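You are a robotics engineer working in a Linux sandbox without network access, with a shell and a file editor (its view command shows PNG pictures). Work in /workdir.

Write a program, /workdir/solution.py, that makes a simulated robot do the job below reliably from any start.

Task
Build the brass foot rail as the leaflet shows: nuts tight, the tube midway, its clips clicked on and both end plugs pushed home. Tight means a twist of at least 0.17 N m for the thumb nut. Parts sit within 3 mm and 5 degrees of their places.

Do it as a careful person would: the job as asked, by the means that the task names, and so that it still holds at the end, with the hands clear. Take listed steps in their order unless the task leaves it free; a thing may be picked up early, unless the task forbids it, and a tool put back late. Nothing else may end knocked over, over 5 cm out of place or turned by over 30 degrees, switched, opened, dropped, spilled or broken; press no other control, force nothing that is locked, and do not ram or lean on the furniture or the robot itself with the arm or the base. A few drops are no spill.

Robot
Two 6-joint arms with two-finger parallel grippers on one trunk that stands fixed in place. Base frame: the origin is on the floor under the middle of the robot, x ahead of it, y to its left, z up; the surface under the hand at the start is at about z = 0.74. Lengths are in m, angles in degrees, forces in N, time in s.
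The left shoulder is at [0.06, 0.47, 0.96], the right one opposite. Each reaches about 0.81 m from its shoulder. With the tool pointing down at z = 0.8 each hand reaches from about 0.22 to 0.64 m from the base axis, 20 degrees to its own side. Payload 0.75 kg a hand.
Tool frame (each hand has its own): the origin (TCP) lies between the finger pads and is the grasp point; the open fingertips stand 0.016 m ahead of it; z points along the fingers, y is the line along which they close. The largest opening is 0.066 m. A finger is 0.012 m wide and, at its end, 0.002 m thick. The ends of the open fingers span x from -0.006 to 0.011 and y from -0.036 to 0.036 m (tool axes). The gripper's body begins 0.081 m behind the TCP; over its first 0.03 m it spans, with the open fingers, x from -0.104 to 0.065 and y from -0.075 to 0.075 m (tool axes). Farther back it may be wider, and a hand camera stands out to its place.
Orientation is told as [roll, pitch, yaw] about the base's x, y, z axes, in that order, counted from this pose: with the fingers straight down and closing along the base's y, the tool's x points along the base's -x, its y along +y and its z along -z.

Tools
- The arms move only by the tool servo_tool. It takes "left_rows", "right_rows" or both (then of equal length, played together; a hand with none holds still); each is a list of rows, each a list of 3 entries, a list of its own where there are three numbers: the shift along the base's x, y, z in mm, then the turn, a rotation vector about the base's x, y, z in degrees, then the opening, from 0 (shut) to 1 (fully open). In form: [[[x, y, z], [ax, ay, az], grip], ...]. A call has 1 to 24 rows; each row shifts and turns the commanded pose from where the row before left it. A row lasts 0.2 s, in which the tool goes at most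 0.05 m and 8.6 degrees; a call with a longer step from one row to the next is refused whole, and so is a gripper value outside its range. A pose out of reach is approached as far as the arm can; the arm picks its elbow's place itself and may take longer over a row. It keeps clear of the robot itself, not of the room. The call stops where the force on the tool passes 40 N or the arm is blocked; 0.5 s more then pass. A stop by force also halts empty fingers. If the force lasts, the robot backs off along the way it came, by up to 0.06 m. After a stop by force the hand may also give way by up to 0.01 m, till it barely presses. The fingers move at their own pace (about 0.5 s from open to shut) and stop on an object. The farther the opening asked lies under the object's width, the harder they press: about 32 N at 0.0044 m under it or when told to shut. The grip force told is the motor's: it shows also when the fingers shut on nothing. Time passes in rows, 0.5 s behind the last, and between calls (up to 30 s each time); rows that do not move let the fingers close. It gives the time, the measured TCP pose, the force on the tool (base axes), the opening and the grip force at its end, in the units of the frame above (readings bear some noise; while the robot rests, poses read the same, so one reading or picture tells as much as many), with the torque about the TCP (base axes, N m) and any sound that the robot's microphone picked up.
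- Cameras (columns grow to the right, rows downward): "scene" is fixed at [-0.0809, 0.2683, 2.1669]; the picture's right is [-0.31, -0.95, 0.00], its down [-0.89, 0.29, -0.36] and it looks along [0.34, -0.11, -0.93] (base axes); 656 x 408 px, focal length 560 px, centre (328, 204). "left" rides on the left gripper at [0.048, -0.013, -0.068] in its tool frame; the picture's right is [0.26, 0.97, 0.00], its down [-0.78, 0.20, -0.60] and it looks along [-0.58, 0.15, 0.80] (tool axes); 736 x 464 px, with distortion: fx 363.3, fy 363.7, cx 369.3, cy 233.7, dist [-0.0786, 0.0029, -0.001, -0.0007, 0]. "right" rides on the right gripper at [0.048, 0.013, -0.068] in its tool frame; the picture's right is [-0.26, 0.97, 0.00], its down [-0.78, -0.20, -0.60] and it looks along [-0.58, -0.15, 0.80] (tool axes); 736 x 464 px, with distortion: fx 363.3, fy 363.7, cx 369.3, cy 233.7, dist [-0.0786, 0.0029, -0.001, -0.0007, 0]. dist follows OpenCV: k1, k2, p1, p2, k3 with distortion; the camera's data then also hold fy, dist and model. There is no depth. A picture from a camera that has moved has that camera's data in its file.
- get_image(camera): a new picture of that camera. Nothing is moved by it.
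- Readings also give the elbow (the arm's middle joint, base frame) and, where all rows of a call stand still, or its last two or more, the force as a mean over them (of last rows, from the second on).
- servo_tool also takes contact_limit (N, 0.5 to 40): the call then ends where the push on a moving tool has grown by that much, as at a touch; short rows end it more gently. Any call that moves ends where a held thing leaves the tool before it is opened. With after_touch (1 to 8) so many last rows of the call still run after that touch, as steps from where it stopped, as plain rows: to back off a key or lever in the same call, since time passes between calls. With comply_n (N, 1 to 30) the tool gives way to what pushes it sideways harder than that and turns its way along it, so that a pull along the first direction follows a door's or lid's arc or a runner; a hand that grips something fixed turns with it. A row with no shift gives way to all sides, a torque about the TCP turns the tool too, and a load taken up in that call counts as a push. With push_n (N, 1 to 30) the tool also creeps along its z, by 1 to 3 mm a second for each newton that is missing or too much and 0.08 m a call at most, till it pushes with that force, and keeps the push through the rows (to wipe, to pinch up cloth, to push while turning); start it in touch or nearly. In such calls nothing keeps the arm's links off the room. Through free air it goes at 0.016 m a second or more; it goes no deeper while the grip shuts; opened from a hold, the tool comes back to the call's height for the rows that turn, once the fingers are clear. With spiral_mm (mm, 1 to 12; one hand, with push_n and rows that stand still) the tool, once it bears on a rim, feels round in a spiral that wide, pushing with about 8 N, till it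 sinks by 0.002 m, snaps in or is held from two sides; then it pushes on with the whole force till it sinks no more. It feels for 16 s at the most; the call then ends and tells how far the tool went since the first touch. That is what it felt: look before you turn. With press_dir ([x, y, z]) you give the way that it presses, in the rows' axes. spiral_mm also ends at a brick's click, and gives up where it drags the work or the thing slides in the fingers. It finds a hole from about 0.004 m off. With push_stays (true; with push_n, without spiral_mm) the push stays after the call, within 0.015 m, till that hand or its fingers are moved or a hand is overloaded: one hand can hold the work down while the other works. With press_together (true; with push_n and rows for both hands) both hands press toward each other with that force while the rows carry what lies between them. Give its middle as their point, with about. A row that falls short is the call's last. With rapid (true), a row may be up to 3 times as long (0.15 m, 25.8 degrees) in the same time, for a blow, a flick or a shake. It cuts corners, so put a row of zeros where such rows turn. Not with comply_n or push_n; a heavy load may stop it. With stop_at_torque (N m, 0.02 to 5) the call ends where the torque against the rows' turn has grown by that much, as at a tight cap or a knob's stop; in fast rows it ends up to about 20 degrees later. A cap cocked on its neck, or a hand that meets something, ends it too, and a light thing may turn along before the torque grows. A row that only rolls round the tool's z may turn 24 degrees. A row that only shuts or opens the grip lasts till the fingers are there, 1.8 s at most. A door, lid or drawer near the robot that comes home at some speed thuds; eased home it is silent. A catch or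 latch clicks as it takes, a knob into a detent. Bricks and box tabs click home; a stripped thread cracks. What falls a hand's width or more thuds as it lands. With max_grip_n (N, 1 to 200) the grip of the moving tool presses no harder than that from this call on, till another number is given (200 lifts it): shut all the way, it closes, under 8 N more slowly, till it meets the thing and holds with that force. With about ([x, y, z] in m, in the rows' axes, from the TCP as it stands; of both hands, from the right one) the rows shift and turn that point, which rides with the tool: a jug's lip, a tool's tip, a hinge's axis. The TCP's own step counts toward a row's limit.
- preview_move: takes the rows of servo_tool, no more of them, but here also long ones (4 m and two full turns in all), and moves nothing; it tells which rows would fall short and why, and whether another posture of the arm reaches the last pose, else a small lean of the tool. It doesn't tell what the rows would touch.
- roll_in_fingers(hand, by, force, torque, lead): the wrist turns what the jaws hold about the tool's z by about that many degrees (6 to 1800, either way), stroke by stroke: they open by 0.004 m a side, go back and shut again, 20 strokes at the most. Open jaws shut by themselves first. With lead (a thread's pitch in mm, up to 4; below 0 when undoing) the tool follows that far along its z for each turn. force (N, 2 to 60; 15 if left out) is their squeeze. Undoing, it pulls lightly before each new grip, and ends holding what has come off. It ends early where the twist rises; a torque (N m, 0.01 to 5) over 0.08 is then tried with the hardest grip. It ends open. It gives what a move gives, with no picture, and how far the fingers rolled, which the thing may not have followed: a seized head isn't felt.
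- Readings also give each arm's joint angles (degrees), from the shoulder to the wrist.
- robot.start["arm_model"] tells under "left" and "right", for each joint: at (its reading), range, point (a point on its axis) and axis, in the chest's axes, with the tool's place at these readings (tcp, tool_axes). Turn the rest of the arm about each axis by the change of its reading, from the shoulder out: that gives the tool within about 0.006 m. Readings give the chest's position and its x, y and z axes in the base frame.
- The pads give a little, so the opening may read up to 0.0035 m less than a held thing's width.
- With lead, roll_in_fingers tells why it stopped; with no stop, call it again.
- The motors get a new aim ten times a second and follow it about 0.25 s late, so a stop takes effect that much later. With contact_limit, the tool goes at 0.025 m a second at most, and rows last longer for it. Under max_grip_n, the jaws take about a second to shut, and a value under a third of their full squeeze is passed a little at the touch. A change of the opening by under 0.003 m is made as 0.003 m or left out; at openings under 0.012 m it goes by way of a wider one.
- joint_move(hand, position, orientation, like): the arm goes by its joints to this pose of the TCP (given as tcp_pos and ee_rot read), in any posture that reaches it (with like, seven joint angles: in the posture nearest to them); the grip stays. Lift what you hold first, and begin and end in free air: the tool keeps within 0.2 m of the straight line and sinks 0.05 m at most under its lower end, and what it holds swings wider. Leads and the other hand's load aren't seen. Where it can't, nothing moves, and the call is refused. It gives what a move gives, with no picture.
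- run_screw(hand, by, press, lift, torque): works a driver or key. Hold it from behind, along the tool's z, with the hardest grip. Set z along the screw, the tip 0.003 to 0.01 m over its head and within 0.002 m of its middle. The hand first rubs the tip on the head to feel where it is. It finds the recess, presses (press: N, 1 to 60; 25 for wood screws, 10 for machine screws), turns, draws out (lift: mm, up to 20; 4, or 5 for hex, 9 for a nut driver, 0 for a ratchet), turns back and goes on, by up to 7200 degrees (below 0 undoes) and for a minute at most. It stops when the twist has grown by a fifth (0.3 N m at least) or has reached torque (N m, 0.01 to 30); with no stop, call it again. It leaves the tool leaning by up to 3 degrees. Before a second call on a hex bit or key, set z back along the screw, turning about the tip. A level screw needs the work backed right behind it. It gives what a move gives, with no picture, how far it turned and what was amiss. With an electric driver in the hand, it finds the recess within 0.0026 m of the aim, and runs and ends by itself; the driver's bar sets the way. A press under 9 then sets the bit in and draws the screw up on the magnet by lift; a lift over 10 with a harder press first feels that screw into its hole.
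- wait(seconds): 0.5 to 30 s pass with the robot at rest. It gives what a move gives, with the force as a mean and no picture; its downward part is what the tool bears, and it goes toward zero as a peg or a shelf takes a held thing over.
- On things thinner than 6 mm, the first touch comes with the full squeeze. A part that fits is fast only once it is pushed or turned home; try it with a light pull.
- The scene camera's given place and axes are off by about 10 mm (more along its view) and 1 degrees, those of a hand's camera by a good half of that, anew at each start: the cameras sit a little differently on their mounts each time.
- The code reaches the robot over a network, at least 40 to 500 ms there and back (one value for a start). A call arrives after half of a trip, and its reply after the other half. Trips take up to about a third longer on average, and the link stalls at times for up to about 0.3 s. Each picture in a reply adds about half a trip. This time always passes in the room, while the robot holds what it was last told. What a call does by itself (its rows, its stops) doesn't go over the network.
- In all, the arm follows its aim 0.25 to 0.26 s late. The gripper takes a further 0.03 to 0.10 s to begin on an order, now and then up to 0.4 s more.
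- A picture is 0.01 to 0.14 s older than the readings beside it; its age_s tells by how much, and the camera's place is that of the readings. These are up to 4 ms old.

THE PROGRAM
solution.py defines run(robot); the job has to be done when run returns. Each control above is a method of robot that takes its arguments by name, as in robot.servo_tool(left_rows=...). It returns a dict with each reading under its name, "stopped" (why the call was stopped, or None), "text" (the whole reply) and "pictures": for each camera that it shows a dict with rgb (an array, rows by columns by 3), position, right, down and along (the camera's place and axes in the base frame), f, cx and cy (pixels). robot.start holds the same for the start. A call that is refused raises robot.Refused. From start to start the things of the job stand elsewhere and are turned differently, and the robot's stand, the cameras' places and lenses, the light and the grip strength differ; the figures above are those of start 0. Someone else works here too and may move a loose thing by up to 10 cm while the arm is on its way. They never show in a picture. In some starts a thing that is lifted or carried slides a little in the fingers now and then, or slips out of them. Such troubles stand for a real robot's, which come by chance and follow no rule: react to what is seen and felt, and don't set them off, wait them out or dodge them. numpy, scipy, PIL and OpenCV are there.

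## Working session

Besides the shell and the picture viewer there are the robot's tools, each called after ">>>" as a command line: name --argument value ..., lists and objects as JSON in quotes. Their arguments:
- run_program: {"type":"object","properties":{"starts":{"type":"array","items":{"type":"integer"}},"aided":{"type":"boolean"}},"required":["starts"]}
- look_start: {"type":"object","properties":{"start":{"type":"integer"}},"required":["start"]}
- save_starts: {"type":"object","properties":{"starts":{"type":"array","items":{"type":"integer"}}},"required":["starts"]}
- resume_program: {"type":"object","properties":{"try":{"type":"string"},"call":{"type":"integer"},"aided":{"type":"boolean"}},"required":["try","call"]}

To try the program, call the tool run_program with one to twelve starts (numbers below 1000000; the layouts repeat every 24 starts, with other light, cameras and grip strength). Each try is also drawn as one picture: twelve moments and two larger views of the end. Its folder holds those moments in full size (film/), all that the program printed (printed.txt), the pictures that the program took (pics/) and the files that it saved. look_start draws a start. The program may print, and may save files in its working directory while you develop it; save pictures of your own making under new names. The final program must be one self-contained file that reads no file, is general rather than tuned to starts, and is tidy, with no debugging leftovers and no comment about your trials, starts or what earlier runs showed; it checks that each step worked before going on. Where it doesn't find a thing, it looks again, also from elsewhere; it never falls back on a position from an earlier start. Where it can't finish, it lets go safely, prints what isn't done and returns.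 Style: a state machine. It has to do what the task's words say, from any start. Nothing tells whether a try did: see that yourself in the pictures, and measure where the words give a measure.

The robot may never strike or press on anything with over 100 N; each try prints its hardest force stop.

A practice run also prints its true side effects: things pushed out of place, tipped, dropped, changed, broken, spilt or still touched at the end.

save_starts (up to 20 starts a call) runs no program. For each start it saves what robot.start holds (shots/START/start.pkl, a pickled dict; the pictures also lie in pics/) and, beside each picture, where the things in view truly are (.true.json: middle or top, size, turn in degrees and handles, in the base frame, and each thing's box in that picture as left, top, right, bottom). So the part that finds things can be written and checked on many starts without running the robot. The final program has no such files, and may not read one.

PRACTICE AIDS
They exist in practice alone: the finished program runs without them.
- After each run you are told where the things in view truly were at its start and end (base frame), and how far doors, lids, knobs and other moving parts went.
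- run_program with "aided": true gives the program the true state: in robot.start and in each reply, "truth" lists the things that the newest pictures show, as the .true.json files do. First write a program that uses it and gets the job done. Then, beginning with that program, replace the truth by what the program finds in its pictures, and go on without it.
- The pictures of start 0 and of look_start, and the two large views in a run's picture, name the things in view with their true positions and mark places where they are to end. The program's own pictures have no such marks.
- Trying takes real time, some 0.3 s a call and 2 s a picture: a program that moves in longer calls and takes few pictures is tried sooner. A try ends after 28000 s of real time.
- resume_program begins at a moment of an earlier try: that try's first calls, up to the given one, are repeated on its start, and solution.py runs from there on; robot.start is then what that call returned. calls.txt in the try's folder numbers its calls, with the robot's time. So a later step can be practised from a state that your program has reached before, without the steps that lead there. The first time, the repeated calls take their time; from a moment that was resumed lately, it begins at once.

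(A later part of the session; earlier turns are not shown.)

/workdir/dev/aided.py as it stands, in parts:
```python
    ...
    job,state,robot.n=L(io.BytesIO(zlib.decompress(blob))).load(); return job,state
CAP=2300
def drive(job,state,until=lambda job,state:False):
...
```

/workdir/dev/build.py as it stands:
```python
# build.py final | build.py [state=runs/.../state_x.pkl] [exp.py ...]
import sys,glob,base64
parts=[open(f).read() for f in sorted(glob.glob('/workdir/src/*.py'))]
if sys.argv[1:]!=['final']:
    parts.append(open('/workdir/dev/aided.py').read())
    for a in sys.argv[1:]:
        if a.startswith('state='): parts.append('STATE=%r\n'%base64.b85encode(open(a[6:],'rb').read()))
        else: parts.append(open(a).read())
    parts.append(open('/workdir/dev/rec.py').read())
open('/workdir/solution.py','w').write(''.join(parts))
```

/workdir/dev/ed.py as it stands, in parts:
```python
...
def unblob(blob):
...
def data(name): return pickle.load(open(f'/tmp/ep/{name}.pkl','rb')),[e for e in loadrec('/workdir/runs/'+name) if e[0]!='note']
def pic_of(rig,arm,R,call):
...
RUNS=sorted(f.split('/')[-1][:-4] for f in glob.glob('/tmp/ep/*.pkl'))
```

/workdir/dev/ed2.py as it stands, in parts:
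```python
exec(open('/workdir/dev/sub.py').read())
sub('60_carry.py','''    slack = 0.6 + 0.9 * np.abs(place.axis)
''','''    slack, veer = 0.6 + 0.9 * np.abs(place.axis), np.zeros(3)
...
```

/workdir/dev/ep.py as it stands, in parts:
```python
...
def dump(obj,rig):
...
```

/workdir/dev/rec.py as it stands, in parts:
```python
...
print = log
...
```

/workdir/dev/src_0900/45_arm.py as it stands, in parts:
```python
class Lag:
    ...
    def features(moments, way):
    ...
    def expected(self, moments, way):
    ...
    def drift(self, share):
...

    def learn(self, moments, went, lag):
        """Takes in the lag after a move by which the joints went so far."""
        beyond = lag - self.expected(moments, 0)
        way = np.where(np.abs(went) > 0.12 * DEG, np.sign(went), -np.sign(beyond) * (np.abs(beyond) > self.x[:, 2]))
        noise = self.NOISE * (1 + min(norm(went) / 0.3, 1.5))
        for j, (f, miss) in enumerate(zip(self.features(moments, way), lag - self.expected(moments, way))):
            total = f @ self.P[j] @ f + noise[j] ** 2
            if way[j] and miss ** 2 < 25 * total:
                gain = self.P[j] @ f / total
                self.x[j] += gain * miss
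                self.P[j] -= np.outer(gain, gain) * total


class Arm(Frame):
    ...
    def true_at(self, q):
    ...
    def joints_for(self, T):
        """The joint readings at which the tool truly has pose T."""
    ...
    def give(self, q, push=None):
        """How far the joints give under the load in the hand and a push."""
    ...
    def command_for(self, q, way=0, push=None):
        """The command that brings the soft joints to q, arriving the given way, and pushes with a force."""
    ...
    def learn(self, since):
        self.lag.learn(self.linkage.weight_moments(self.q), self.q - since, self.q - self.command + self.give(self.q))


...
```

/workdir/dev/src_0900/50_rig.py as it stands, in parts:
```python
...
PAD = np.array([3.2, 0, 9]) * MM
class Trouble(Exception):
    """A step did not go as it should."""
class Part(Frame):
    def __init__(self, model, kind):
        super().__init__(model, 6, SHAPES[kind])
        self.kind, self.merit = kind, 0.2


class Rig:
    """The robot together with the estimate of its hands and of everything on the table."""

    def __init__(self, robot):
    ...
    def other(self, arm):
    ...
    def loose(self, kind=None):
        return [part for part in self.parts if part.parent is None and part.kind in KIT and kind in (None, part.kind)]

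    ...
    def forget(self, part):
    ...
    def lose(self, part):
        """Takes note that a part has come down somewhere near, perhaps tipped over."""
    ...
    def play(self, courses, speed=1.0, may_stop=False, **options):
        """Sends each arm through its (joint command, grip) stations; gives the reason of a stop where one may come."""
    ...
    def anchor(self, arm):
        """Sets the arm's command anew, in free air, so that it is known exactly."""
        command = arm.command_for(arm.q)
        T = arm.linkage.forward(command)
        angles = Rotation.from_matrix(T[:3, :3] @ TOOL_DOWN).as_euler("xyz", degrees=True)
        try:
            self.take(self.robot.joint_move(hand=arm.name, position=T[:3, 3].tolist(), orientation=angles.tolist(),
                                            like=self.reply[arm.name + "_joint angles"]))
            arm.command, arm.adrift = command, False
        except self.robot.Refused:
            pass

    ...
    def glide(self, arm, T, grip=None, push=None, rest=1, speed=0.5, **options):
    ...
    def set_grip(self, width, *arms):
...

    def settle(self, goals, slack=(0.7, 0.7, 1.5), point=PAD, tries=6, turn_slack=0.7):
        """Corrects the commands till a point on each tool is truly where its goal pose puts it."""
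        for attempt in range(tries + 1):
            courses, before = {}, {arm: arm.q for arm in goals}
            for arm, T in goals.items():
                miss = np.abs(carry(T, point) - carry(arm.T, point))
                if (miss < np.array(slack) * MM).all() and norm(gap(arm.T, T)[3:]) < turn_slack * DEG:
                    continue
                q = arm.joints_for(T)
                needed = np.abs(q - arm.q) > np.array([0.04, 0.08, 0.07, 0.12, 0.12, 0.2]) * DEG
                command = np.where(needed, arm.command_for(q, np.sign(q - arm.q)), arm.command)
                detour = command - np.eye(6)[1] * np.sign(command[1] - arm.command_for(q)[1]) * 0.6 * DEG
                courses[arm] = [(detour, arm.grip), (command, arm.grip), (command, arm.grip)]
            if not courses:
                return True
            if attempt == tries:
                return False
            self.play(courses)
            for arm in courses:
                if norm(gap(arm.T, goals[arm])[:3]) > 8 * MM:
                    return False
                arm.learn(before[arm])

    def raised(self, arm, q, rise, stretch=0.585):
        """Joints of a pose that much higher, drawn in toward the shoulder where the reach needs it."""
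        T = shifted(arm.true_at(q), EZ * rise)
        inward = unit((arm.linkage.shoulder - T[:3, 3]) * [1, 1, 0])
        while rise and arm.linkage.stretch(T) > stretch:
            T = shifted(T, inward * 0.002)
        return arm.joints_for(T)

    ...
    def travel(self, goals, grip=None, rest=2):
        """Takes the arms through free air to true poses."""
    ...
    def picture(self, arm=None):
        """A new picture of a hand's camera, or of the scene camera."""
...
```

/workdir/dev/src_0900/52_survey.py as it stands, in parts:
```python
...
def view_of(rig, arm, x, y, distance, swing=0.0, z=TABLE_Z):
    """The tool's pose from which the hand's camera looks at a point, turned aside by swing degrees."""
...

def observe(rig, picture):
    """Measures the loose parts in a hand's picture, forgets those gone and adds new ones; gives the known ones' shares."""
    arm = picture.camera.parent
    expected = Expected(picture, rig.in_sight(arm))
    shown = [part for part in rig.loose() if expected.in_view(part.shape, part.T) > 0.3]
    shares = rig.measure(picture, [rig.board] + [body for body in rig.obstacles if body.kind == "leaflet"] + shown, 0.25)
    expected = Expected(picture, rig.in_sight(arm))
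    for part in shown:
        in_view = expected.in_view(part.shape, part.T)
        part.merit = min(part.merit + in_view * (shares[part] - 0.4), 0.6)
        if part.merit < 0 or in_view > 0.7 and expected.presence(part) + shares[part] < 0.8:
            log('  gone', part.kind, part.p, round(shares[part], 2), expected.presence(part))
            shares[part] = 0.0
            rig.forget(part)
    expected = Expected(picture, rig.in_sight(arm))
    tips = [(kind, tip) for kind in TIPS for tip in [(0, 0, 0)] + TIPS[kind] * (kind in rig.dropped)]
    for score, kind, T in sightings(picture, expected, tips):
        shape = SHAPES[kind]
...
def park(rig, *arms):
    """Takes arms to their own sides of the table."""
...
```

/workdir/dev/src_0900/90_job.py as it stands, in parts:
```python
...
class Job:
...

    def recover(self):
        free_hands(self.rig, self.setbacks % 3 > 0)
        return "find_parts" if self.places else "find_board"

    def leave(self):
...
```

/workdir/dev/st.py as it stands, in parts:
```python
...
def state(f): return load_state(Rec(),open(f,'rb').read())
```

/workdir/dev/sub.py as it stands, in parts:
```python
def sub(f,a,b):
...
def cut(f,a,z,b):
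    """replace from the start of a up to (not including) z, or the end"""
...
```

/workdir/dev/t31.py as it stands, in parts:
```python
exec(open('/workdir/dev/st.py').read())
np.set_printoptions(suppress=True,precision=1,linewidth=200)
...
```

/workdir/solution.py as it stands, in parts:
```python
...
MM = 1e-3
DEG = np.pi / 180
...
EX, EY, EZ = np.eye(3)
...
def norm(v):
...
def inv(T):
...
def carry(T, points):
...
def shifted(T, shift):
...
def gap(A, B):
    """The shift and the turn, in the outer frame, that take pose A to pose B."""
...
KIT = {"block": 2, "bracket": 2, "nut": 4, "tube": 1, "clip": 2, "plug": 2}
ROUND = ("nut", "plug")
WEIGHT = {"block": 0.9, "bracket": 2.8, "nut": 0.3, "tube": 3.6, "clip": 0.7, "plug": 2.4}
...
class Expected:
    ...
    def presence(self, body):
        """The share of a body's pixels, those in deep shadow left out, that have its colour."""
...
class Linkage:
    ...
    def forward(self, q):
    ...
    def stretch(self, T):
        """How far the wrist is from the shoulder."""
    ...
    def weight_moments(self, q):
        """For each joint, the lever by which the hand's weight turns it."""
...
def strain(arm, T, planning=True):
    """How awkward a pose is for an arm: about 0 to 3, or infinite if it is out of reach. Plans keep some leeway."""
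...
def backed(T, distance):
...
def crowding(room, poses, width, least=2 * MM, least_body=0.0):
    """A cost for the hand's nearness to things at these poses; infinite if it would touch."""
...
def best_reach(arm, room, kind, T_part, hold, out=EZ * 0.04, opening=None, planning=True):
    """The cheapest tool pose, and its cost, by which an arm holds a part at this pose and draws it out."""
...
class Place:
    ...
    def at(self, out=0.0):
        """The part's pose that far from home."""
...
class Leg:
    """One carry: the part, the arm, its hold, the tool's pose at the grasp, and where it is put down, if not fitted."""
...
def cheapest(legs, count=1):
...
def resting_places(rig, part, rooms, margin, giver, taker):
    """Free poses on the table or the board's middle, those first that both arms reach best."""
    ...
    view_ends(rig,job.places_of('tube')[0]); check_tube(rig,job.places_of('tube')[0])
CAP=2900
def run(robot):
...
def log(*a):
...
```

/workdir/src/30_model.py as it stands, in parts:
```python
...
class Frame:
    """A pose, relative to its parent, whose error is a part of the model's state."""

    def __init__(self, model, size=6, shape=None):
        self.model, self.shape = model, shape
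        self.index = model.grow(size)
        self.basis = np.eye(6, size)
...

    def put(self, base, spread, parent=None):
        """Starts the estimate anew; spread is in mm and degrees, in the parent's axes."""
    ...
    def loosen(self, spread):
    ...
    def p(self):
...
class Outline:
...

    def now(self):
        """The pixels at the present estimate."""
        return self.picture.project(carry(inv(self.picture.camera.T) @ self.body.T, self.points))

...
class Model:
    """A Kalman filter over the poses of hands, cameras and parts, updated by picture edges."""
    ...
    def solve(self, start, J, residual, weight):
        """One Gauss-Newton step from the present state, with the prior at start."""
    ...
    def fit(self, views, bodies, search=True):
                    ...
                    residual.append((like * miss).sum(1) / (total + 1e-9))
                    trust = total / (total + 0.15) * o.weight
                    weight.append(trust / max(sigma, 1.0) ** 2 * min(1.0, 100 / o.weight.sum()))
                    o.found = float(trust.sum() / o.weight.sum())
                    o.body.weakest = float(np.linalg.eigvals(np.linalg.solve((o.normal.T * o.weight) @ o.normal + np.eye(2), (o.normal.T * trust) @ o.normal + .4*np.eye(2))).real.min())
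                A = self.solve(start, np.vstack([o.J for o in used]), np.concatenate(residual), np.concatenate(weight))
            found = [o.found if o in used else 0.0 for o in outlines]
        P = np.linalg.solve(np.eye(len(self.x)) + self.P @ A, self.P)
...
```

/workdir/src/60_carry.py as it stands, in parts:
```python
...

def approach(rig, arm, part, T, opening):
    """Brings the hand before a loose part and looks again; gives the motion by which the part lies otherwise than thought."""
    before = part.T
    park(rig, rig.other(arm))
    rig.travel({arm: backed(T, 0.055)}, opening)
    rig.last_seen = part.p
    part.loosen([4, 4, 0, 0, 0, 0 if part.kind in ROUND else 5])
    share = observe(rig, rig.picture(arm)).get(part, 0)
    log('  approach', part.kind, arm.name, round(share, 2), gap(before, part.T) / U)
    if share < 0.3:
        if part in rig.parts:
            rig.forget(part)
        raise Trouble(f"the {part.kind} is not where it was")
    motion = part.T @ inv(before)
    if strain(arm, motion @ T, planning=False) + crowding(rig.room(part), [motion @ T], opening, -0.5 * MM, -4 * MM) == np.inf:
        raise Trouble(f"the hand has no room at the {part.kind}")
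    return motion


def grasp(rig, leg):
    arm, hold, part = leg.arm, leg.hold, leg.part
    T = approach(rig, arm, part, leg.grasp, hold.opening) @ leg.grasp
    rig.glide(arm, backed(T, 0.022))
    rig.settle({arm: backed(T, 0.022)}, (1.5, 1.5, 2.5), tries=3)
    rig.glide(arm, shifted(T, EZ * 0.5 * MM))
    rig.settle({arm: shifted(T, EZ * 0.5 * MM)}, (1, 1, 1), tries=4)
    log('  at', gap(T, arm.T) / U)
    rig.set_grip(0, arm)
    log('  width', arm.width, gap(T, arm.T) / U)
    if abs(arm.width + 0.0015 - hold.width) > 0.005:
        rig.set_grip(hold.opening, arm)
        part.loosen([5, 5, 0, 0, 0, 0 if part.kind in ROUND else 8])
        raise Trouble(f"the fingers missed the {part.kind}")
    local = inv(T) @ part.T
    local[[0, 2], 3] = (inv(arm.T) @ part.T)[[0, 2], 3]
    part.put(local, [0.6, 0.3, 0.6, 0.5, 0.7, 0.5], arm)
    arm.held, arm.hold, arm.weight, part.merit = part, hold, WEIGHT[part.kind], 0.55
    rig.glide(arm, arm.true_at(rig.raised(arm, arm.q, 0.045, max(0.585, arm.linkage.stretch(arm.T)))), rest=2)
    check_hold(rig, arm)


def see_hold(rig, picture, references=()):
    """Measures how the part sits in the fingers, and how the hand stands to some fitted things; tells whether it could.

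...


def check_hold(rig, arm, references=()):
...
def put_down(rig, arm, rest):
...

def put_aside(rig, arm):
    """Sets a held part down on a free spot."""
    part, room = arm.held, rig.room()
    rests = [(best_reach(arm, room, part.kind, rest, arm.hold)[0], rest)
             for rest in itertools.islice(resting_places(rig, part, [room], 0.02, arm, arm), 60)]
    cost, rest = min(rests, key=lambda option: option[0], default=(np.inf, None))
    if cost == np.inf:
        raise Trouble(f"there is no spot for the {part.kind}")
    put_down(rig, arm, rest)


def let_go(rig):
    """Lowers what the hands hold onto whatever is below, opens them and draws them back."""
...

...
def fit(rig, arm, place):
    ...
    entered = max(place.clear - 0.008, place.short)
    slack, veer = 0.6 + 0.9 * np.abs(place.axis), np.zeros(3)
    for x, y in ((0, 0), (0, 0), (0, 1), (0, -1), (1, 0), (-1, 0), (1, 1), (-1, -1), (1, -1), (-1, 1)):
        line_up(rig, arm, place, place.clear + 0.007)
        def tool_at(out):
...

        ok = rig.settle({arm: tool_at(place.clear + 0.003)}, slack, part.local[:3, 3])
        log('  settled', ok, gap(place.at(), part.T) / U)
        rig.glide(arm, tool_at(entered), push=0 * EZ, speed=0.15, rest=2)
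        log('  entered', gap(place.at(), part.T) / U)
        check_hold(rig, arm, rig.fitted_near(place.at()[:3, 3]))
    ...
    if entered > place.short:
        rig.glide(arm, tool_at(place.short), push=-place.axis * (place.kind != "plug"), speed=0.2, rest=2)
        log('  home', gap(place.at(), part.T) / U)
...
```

```bash
cd /workdir; cat dev/ed.py; cat > dev/ew.py <<'EOF'
# ew.py: found vs weakest for all bodies in recorded see_seat / see_hold / observe calls
exec(open('/workdir/dev/ed.py').read())
out=[]; of=Model.fit
def fit2(self,views,bodies,search=True):
    for _,b in views: b.weakest=-1
    r=of(self,views,bodies,search)
    if CUR[1]: out.extend((CUR[0],getattr(b,'kind','finger'),'held' if isinstance(b.parent,Arm) else 'fitted' if b.parent else 'loose',s,b.weakest,CUR[2]) for (_,b),s in zip(views,r))
    CUR[1]=False
    return r
Model.fit=fit2
for name in RUNS[int(sys.argv[1])::2]:
    if name.split('start')[1] in ('19','3','4','10'): continue
    D,R=data(name)
    for e in D[::2]:
        rig,arm,a=unblob(e['blob']); pic=pic_of(rig,arm,R,e['call']); CUR=[e['what'],True,(name[9:],e['call'])]
        if arm.held is not None: arm.held.merit=.55
        globals()[e['what']](rig,pic,*a)
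pickle.dump(out,open(f'/tmp/ew{sys.argv[1]}.pkl','wb'))
EOF
export OMP_NUM_THREADS=1; (python3 dev/ew.py 0 & python3 dev/ew.py 1; wait) 2>&1 | tail; python3 - <<'EOF'
import pickle,numpy as np,collections
o=pickle.load(open('/tmp/ew0.pkl','rb'))+pickle.load(open('/tmp/ew1.pkl','rb'))
g=collections.defaultdict(list)
for w,k,r,s,wk,c in o:
    if s>.25: g[w,k,r].append((s,wk,c))
for k,v in sorted(g.items()):
    a=np.array([x[:2] for x in v]); print(k,len(a),'share p5/50 %.2f %.2f'%tuple(np.percentile(a[:,0],[5,50])),'weak min/p5/50 %.2f %.2f %.2f'%tuple(np.percentile(a[:,1],[0,5,50])),'cut below .3:',[x[2] for x in v if 1.5*x[1]<.3][:5])
EOF
```

```text
# dataset helpers
exec(open('/workdir/dev/lib.py').read())
exec(open('/workdir/dev/aided.py').read())
VERB=False
def log(*a):
    if VERB: print(*a)
class Rec:
    truth=None
    class Refused(Exception): pass
def unblob(blob):
    class L(pickle.Unpickler):
        def persistent_load(s,i): return {'C':globals(),'S':SHAPES,'R':[Rec()]}[i[0]][i[1]]
    return L(io.BytesIO(zlib.decompress(blob))).load()
def data(name): return pickle.load(open(f'/tmp/ep/{name}.pkl','rb')),[e for e in loadrec('/workdir/runs/'+name) if e[0]!='note']
def pic_of(rig,arm,R,call):
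    while R[call][0]!='get_image': call-=1
    d=withrgb(R[call][2]['pictures'][arm.name]); picture=Picture(d,arm.camera)
    g,T=picture.grid(12),picture.camera.T
    picture.sort_colours(g[cast(rig.in_sight(arm),T[:3,3],picture.rays(g)@T[:3,:3].T)[1]==TABLE]); return picture
def truth_of(R,call,kind,p,r=.03):
    c=[t for t in R[call][2].get('truth',()) if KIND.get(t['name'])==kind and np.hypot(t['centre'][0]-p[0],t['centre'][1]-p[1])<r]
    return min(c,key=lambda t:norm(np.array(t['centre'])-p)) if c else None
RUNS=sorted(f.split('/')[-1][:-4] for f in glob.glob('/tmp/ep/*.pkl'))
('observe', 'block', 'loose') 42 share p5/50 0.64 0.78 weak min/p5/50 0.38 0.45 0.74 cut below .3: []
('observe', 'board', 'loose') 134 share p5/50 0.47 0.67 weak min/p5/50 0.08 0.29 0.58 cut below .3: [('5', 599), ('5', 700)]
('observe', 'bracket', 'loose') 33 share p5/50 0.60 0.73 weak min/p5/50 0.43 0.54 0.69 cut below .3: []
('observe', 'clip', 'loose') 72 share p5/50 0.58 0.69 weak min/p5/50 0.43 0.53 0.66 cut below .3: []
('observe', 'leaflet', 'loose') 86 share p5/50 0.26 0.69 weak min/p5/50 0.13 0.27 0.42 cut below .3: [('7', 1200), ('1', 14)]
('observe', 'nut', 'loose') 95 share p5/50 0.60 0.74 weak min/p5/50 0.36 0.52 0.69 cut below .3: []
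('observe', 'plug', 'loose') 81 share p5/50 0.61 0.70 weak min/p5/50 0.23 0.49 0.65 cut below .3: []
('observe', 'tube', 'loose') 42 share p5/50 0.60 0.73 weak min/p5/50 0.41 0.41 0.64 cut below .3: []
('see_hold', 'block', 'fitted') 151 share p5/50 0.46 0.61 weak min/p5/50 0.07 0.27 0.49 cut below .3: [('0', 81), ('0', 91), ('0', 127), ('1', 662)]
('see_hold', 'block', 'held') 36 share p5/50 0.46 0.62 weak min/p5/50 0.41 0.42 0.55 cut below .3: []
('see_hold', 'board', 'loose') 187 share p5/50 0.40 0.63 weak min/p5/50 0.13 0.24 0.52 cut below .3: [('0', 535), ('13', 711), ('7', 270), ('1', 739), ('1', 749)]
('see_hold', 'bracket', 'fitted') 135 share p5/50 0.38 0.61 weak min/p5/50 0.18 0.30 0.55 cut below .3: [('2', 689)]
('see_hold', 'bracket', 'held') 43 share p5/50 0.49 0.64 weak min/p5/50 0.14 0.47 0.61 cut below .3: [('0', 112)]
('see_hold', 'clip', 'fitted') 35 share p5/50 0.39 0.46 weak min/p5/50 0.26 0.27 0.37 cut below .3: []
('see_hold', 'clip', 'held') 48 share p5/50 0.48 0.60 weak min/p5/50 0.28 0.39 0.56 cut below .3: []
('see_hold', 'nut', 'fitted') 78 share p5/50 0.47 0.64 weak min/p5/50 0.27 0.34 0.58 cut below .3: []
('see_hold', 'nut', 'held') 86 share p5/50 0.51 0.71 weak min/p5/50 0.36 0.42 0.64 cut below .3: []
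('see_hold', 'plug', 'held') 47 share p5/50 0.36 0.46 weak min/p5/50 0.23 0.27 0.40 cut below .3: []
('see_hold', 'tube', 'fitted') 69 share p5/50 0.28 0.55 weak min/p5/50 0.17 0.25 0.46 cut below .3: [('2', 768)]
('see_seat', 'block', 'fitted') 72 share p5/50 0.37 0.61 weak min/p5/50 0.26 0.31 0.53 cut below .3: []
('see_seat', 'board', 'loose') 72 share p5/50 0.47 0.72 weak min/p5/50 0.14 0.34 0.61 cut below .3: [('7', 1244)]
('see_seat', 'bracket', 'fitted') 62 share p5/50 0.49 0.62 weak min/p5/50 0.31 0.40 0.55 cut below .3: []
('see_seat', 'clip', 'fitted') 41 share p5/50 0.41 0.60 weak min/p5/50 0.23 0.25 0.55 cut below .3: []
('see_seat', 'nut', 'fitted') 67 share p5/50 0.44 0.69 weak min/p5/50 0.30 0.36 0.61 cut below .3: []
('see_seat', 'plug', 'fitted') 21 share p5/50 0.54 0.62 weak min/p5/50 0.46 0.48 0.54 cut below .3: []
('see_seat', 'tube', 'fitted') 41 share p5/50 0.40 0.56 weak min/p5/50 0.28 0.32 0.48 cut below .3: []
```

```bash
cd /workdir; cp -r src dev/src_0845; cat > /tmp/ed1.py <<'EOF'
exec(open('/workdir/dev/sub.py').read())
# strict share
cut('30_model.py','                    o.found = float(trust.sum() / o.weight.sum())','                A = self.solve(','                    o.trust = trust\n')
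sub('30_model.py','found = [o.found if o in used else 0.0 for o in outlines]','found = [o.found() if o in used else 0.0 for o in outlines]')
sub('30_model.py','''    def now(self):
''','''    def found(self):
        """The share of the edges that were found. A loose part may have slid along its edges, so it needs them all round."""
        seen, due = ((self.normal.T * weight) @ self.normal for weight in (self.trust, self.weight))
        weakest = np.linalg.eigvals(np.linalg.solve(due + np.eye(2), seen + 0.4 * np.eye(2))).real.min()
        return float(min(self.trust.sum() / self.weight.sum(), 1.5 * weakest if self.body.is_loose else 1.0))

    def now(self):
''')
sub('30_model.py','''                    trust = total / (total + 0.15) * o.weight
                    weight.append(trust / max(sigma, 1.0) ** 2 * min(1.0, 100 / o.weight.sum()))
                    o.trust = trust
''','''                    o.trust = total / (total + 0.15) * o.weight
                    weight.append(o.trust / max(sigma, 1.0) ** 2 * min(1.0, 100 / o.weight.sum()))
''')
sub('30_model.py','''part of the model's state."""

''','''part of the model's state."""

    is_loose = False

''')
sub('50_rig.py','''        self.kind, self.merit = kind, 0.2
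''','''        self.kind, self.merit = kind, 0.2

    @property
    def is_loose(self):
        return self.parent is None and self.kind in KIT
''')
sub('50_rig.py','if part.parent is None and part.kind in KIT and kind in (None, part.kind)]','if part.is_loose and kind in (None, part.kind)]')
# lag
sub('45_arm.py','''    def learn(self, moments, went, lag):
        """Takes in the lag after a move by which the joints went so far."""
''','''    def reset_offsets(self):
        self.x[:, 0], self.P[:, 0], self.P[:, :, 0] = self.USUAL[:, 0], 0, 0
        self.drift(4)

    def learn(self, moments, went, lag):
        """Takes in the lag after a move by which the joints went so far; tells whether it is a likely one."""
''')
sub('45_arm.py','''        for j, (f, miss) in enumerate(zip(self.features(moments, way), lag - self.expected(moments, way))):
''','''        misses = lag - self.expected(moments, way)
        for j, (f, miss) in enumerate(zip(self.features(moments, way), misses)):
''')
sub('45_arm.py','''                self.P[j] -= np.outer(gain, gain) * total
''','''                self.P[j] -= np.outer(gain, gain) * total
        return max(np.abs(misses * way).max() / 1.2, np.abs(self.x - self.USUAL)[:, 0].max()) < 1.0 * DEG
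''')
sub('45_arm.py','''        self.lag.learn(self.linkage.weight_moments(self.q), self.q - since, self.q - self.command + self.give(self.q))
''','''        if not self.lag.learn(self.linkage.weight_moments(self.q), self.q - since, self.q - self.command + self.give(self.q)):
            log('  ADRIFT', self.name, (self.lag.x - self.lag.USUAL)[:, 0] / DEG)
            self.adrift = True
''')
sub('50_rig.py','''        command = arm.command_for(arm.q)
        T = arm.linkage.forward(command)
''','''        arm.lag.reset_offsets()
        command = arm.command_for(arm.q)
        T = arm.linkage.forward(command)
''')
cut('50_rig.py','    def settle(self','    def raised(','''    def settle(self, goals, slack=(0.7, 0.7, 1.5), point=PAD, tries=6, most=7 * MM):
        """Corrects the commands till a point on each tool is truly where its goal pose puts it, or at `most` that far off."""
        def miss(arm):
            return np.abs(carry(goals[arm], point) - carry(arm.T, point))

        for _ in range(tries):
            courses, before = {}, {arm: arm.q for arm in goals}
            for arm, T in goals.items():
                if (miss(arm) < np.array(slack) * MM).all() and norm(gap(arm.T, T)[3:]) < 0.7 * DEG:
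                    continue
                q = arm.joints_for(T)
                needed = np.abs(q - arm.q) > np.array([0.04, 0.08, 0.07, 0.12, 0.12, 0.2]) * DEG
                command = np.where(needed, arm.command_for(q, np.sign(q - arm.q)), arm.command)
                detour = command - np.eye(6)[1] * np.sign(command[1] - arm.command_for(q)[1]) * 0.6 * DEG
                courses[arm] = [(detour, arm.grip), (command, arm.grip), (command, arm.grip)]
            if not courses:
                break
            self.play(courses)
            if max(norm(miss(arm)) for arm in courses) > 8 * MM:
                break
            for arm in courses:
                arm.learn(before[arm])
        if max(norm(miss(arm)) for arm in goals) > most:
            raise Trouble("the hand does not get to where it is sent")

''')
sub('60_carry.py','''        ok = rig.settle({arm: tool_at(place.clear + 0.003)}, slack, part.local[:3, 3])
        log('  settled', ok, gap(place.at(), part.T) / U)
        rig.glide(arm, tool_at(entered), push=0 * EZ, speed=0.15, rest=2)
''','''        rig.settle({arm: tool_at(place.clear + 0.003)}, slack, part.local[:3, 3])
        log('  settled', gap(place.at(), part.T) / U)
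        rig.glide(arm, tool_at(entered), push=push, speed=0.15, rest=2)
''')
sub('60_carry.py','''    slack, veer = 0.6 + 0.9 * np.abs(place.axis), np.zeros(3)
''','''    slack, veer, push = 0.6 + 0.9 * np.abs(place.axis), np.zeros(3), -place.axis * (place.kind != "plug")
''')
sub('60_carry.py','push=-place.axis * (place.kind != "plug"), speed=0.2, rest=2)','push=push, speed=0.2, rest=2)')
cut('60_carry.py','def approach(','def see_hold(','''def approach(rig, arm, part, T, opening):
    """Brings the hand before a loose part and looks again; gives the motion by which the part lies otherwise than thought."""
    before, rig.last_seen = part.T, part.p
    park(rig, rig.other(arm))
    for view in (backed(T, 0.055), view_of(rig, arm, *part.p[:2], 0.2, 0, part.p[2])):
        if view is not None:
            rig.travel({arm: view}, opening)
            part.loosen([4, 4, 0, 0, 0, 0 if part.kind in ROUND else 5])
            share = observe(rig, rig.picture(arm), part).get(part, 0)
            log('  approach', part.kind, arm.name, round(share, 2), gap(before, part.T) / U)
            if share > 0.3:
                break
    else:
        rig.forget(part)
        raise Trouble(f"the {part.kind} is not where it was")
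    motion = part.T @ inv(before)
    if strain(arm, motion @ T, planning=False) + crowding(rig.room(part), [motion @ T], opening, -0.5 * MM, -4 * MM) == np.inf:
        raise Trouble(f"the hand has no room at the {part.kind}")
    if arm.adrift or norm(gap(arm.T, backed(motion @ T, 0.055))[:3]) > 0.02:
        rig.travel({arm: backed(motion @ T, 0.055)})
    return motion


def grasp(rig, leg):
    arm, hold, part = leg.arm, leg.hold, leg.part
    T = approach(rig, arm, part, leg.grasp, hold.opening) @ leg.grasp
    rig.glide(arm, backed(T, 0.022))
    rig.settle({arm: backed(T, 0.022)}, (1.5, 1.5, 2.5), tries=3, most=5 * MM)
    rig.glide(arm, shifted(T, EZ * 0.5 * MM))
    rig.settle({arm: shifted(T, EZ * 0.5 * MM)}, (1, 1, 1), tries=4, most=3.5 * MM)
    log('  at', gap(T, arm.T) / U)
    rig.set_grip(0, arm)
    log('  width', arm.width, gap(T, arm.T) / U)
    if abs(arm.width + 0.0015 - hold.width) > 0.005:
        rig.set_grip(hold.opening, arm)
        rig.glide(arm, backed(arm.T, 0.055), push=0 * EZ)
        rig.lose(part)
        raise Trouble(f"the fingers missed the {part.kind}")
    local = inv(T) @ part.T
    local[[0, 2], 3] = (inv(arm.T) @ part.T)[[0, 2], 3]
    part.put(local, [0.6, 0.3, 0.6, 0.5, 0.7, 0.5], arm)
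    arm.held, arm.hold, arm.weight, part.merit = part, hold, WEIGHT[part.kind], 0.55
    rig.glide(arm, arm.true_at(rig.raised(arm, arm.q, 0.045, max(0.585, arm.linkage.stretch(arm.T)))), rest=2)
    check_hold(rig, arm)


''')
cut('60_carry.py','def put_aside(','def let_go(','''def put_aside(rig, arm):
    """Sets a held part down on a free spot."""
    part, room = arm.held, rig.room()
    for margin in (0.025, 0.01):
        legs = (Leg(best_reach(arm, room, part.kind, rest, arm.hold, planning=False)[0], part, arm, arm.hold, rest=rest)
                for rest in resting_places(rig, part, [room], margin, arm, arm))
        for leg in cheapest(itertools.islice((leg for leg in legs if leg.cost < np.inf), 40)):
            return put_down(rig, arm, leg.rest)
    raise Trouble(f"there is no spot for the {part.kind}")


''')
sub('52_survey.py','''def observe(rig, picture):
    """Measures the loose parts in a hand's picture, forgets those gone and adds new ones; gives the known ones' shares."""
''','''def observe(rig, picture, spared=None):
    """Measures the loose parts in a hand's picture, forgets those gone and adds new ones; gives the known ones' shares."""
''')
sub('52_survey.py','''        if part.merit < 0 or in_view > 0.7 and expected.presence(part) + shares[part] < 0.8:
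            log('  gone', part.kind, part.p, round(shares[part], 2), expected.presence(part))
            shares[part] = 0.0
            rig.forget(part)
''','''        gone = in_view > 0.7 and expected.presence(part) + shares[part] < (0.4 if part.kind == "nut" else 0.8)
        if gone:
            shares[part] = 0.0
        if (gone or part.merit < 0) and part is not spared:
            log('  gone', part.kind, part.p, round(shares[part], 2), expected.presence(part))
            rig.forget(part)
''')
sub('90_job.py','''    def recover(self):
''','''    def recover(self):
        for arm in self.rig.arms:
            arm.adrift = True
''')
sub('../dev/aided.py','CAP=2300','CAP=2900')
EOF
python3 /tmp/ed1.py && python3 dev/build.py && python3 -c "import ast;ast.parse(open('solution.py').read())"; grep -n "settle(" src/*.py; cat dev/lint.py | head -30
```

```text
src/50_rig.py:156:    def settle(self, goals, slack=(0.7, 0.7, 1.5), point=PAD, tries=6, most=7 * MM):
src/60_carry.py:32:    rig.settle({arm: backed(T, 0.022)}, (1.5, 1.5, 2.5), tries=3, most=5 * MM)
src/60_carry.py:34:    rig.settle({arm: shifted(T, EZ * 0.5 * MM)}, (1, 1, 1), tries=4, most=3.5 * MM)
src/60_carry.py:155:    rig.settle({arm: shifted(poses[0], EZ * 0.006)}, (0.8, 0.8, 1.5), FINGERTIP.mean(0))
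src/60_carry.py:192:        rig.settle({arm: tool_at(place.clear + 0.003)}, slack, part.local[:3, 3])
src/70_nuts.py:51:        rig.settle({arm: backed(T, 0.014)}, (1, 1, 2), tries=4)
src/70_nuts.py:61:    rig.settle({arm: poses[0]}, (1.2, 1.2, 1.2), tries=3)
src/80_tube.py:45:    rig.settle(poses(0.03), (1.5, 1.5, 2.5), tries=3)
src/80_tube.py:47:    rig.settle(poses(0), (1, 1, 1.2), tries=3)
src/80_tube.py:124:    rig.settle({arm: shifted(T, EZ * (out + 0.005))}, (1, 1, 2), FINGERTIP.mean(0), tries=4)
src/80_tube.py:167:    rig.settle(poses(max(out, 0) + 0.005), (1, 2, 1), FINGERTIP.mean(0), tries=4)
import symtable,builtins,sys,ast,re
src=open('/workdir/solution.py').read(); top=symtable.symtable(src,'s','exec')
defined={s.get_name() for s in top.get_symbols() if s.is_assigned() or s.is_imported() or s.is_namespace()}|set(dir(builtins))
used=set()
def walk(t):
    for s in t.get_symbols():
        if s.is_referenced() and (s.is_global() or t is top):
            used.add(s.get_name())
            if s.get_name() not in defined: print('undefined',s.get_name(),'in',t.get_name())
        if t is not top and t.get_type()=='function' and s.is_local() and not s.is_referenced() and not s.is_parameter() and not s.get_name().startswith(('_','.')) and not any(s.get_name() in [x.get_name() for x in c.get_symbols()] for c in t.get_children()): print('unused local',s.get_name(),'in',t.get_name())
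    for c in t.get_children(): walk(c)
walk(top)
print('unused globals',sorted(defined-used-set(dir(builtins))))
tree=ast.parse(src); stores={n.attr for n in ast.walk(tree) if isinstance(n,ast.Attribute) and isinstance(n.ctx,ast.Store)}|{n.name for n in ast.walk(tree) if isinstance(n,ast.FunctionDef)}|{t.id for c in ast.walk(tree) if isinstance(c,ast.ClassDef) for n in c.body if isinstance(n,ast.Assign) for t in n.targets if isinstance(t,ast.Name)}
own={n.attr for n in ast.walk(tree) if isinstance(n,ast.Attribute) and isinstance(n.value,ast.Name) and n.value.id in('rig','self','arm','place','part','leg','hold','job','drag','stroke','tube','clip')}
print('unknown attrs',own-stores)
```

```bash
cd /workdir; python3 dev/lint.py; cat dev/st.py dev/fake.py; grep -n "no spot" -B3 runs/033_start10/log.txt | head -20
```

```text
unused local n in loft
unused local r in lathe
unused local h in lathe
unused local order in lathe
unused local stud in board_shape
unused local clear in edge_maps
unused local direction in edge_maps
unused local pixels in slopes
unused local J in slide
unused local c in finger_skin
unused local d in finger_skin
unused local held in room
unused local first in play
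unused local longest in travel
unused local x in calibrate_cameras
unused local y in calibrate_cameras
unused local swing in calibrate_cameras
unused local x in survey
unused local y in survey
unused local ahead in survey
unused local aside in survey
unused local distance in survey
unused local swing in survey
unused local arms in search
unused local swing in search
unused local x in search
unused local y in search
unused local leans in holds_for
unused local fall in let_go
unused local clip in press_clip
unused local room in press_clip
unused local stances in press_clip
unused local room in plug_pushers
unused local found in find_board
undefined STATE in begin
unused globals ['_time']
unknown attrs {'reshape'}
exec(open('/workdir/dev/lib.py').read())
exec(open('/workdir/dev/aided.py').read())
def log(*a): print(*a)
class Rec:
    truth=None
    class Refused(Exception): pass
def state(f): return load_state(Rec(),open(f,'rb').read())
# a kinematic stand-in (no pictures) for the planner
exec(open('/workdir/dev/lib.py').read()); exec(open('/workdir/dev/truths.py').read()); U=np.repeat([MM,DEG],3)
log=print
def fake_rig(s,leaf=None):
    class R: pass
    r=R(); r.start=pickle.load(open(f'/workdir/shots/{s}/start.pkl','rb')); rig=Rig(r)
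    for t in things(s):
        if t['name'] in KIND:
            p=Part(rig.model,KIND[t['name']]); p.put(truepose(t),[0]*6); rig.parts.append(p)
    tube=[p for p in rig.parts if p.kind=='tube'][0]; tube.put(flat_pose(*tube.p,np.pi/2),[0]*6)
    rig.board=b=Part(rig.model,'board'); b.put(flat_pose(tube.p[0]+.18,tube.p[1],TABLE_Z,np.pi/2),[0]*6); rig.parts.append(b)
    p=Part(rig.model,'tube rests'); p.put(flat_pose(*tube.p[:2],TABLE_Z,np.pi/2),[0]*6); rig.obstacles.append(p)
    for t in things(s):
        if t['name']=='leaflet':
            p=Part(rig.model,'leaflet'); p.put(flat_pose(*t['centre'][:2],TABLE_Z,t['yaw']*DEG+np.pi),[0]*6); rig.obstacles.append(p)
    return rig
```

```bash
cd /workdir; export OMP_NUM_THREADS=1; cat > /tmp/t1.py <<'EOF'
exec(open('/workdir/dev/st.py').read())
import time
n=0
for f in sorted(glob.glob('/workdir/runs/033_start10/state_*.pkl'),key=lambda f:int(f.split('_')[-1][:-4])):
    job,st=state(f); rig=job.rig
    for arm in rig.arms:
        if arm.held is not None and st=='insert' and (n:=n+1)<9:
            put_down=lambda rig,arm,rest:print(f[-14:],arm.name,arm.held.kind,arm.hold.lean,'rest',rest[:3,3].round(3),'board',rig.board.p.round(3))
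            t=time.time()
            try: put_aside(rig,arm)
            except Trouble as e: print(f,e)
            print('  %.1f s'%(time.time()-t))
EOF
python3 /tmp/t1.py
```

```text
0/state_65.pkl right block -33 rest [ 0.57 -0.48  0.74] board [ 0.61 -0.03  0.74]
  1.7 s
0/state_92.pkl left block 40 rest [0.5  0.36 0.74] board [ 0.61 -0.03  0.74]
  0.2 s
/state_120.pkl right bracket -24 rest [ 0.54 -0.33  0.74] board [ 0.61 -0.03  0.74]
  0.3 s
/state_159.pkl left bracket -33 rest [0.5  0.36 0.74] board [ 0.61 -0.03  0.74]
  0.2 s
/state_195.pkl right nut -12 rest [ 0.37 -0.09  0.74] board [ 0.61 -0.03  0.74]
  0.7 s
/state_313.pkl right nut 33 rest [ 0.44 -0.33  0.74] board [ 0.61 -0.03  0.74]
  0.9 s
/state_669.pkl left nut -46 rest [0.52 0.36 0.74] board [ 0.61 -0.03  0.74]
  0.6 s
/state_758.pkl left nut -40 rest [0.5  0.3  0.74] board [ 0.61 -0.03  0.74]
  0.6 s
```

```bash
cd /workdir; grep -l "left the tool\|slipped" runs/*/log.txt | while read f; do echo $f; grep -n -B2 -A1 "left the tool\|slipped" $f | cut -c1-150 | head -8; done; grep -c "" runs/033_start0/printed.txt; cat runs/033_start0/printed.txt | head; ls runs/033_start0 | grep -v state_ | head -20
```

```text
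runs/029_start2/log.txt
239-  check nut [('board', 0.64), ('nut', 0.46), ('bracket', 0.67), ('block', 0.65), ('nut', 0.54)] [ 0.13 -0.2  -0.19] 0.5957798108152961
240-  height -0.2 turns 6.04 firm 1 limit 0.2 [([0.51, -0.015, 0.792], 132.0, 0, [0.786, 0.798])]
241:  STOP stopped in row 4 (left hand): the held thing left the tool; the commanded pose is now the measured one
242-    stroke 10 of 90 from [-2.67 -4.56  8.48 -0.37 -0.47 -0.18] w 0.0 lag [ 0.16  0.05 -0.06] M [-0.06  0.   -0.08] end [ 0.68 -6.29  9.93]
--
408-  height 2.9 turns 8.55 firm 0 limit 0.35 [([0.51, 0.155, 0.792], -161.0, 0, [0.786, 0.798])]
409-    stroke 164 of 165 from [ 1.59 -0.77  0.49 -0.04 -0.41 -0.07] w 0.0202 lag [0.05 0.51 0.7 ] M [ 0.01 -0.09  0.26] end [-0.24 -0.01  0.58]
410:  STOP stopped in row 13 (left hand): the held thing left the tool; the commanded pose is now the measured one
runs/033_start13/log.txt
88-  hold [('bracket', 0.66)] [ 0.36  0.1   0.18 -0.25 -0.03 -0.06] width 0.0238
89-== insert bracket2 call 118 clock 194 cpu 35 n 158
90:  STOP stopped in row 11 (right hand): the held thing left the tool; the commanded pose is now the measured one
91:insert: the bracket slipped out of the fingers
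92-== recover bracket2 call 119 clock 198 cpu 36 n 158
0
calls.txt
film
film.png
log.txt
pics
printed.txt
rec.pkl
solution.py
```

```bash
cd /workdir; python3 dev/build.py
```

```text
(no output)
```

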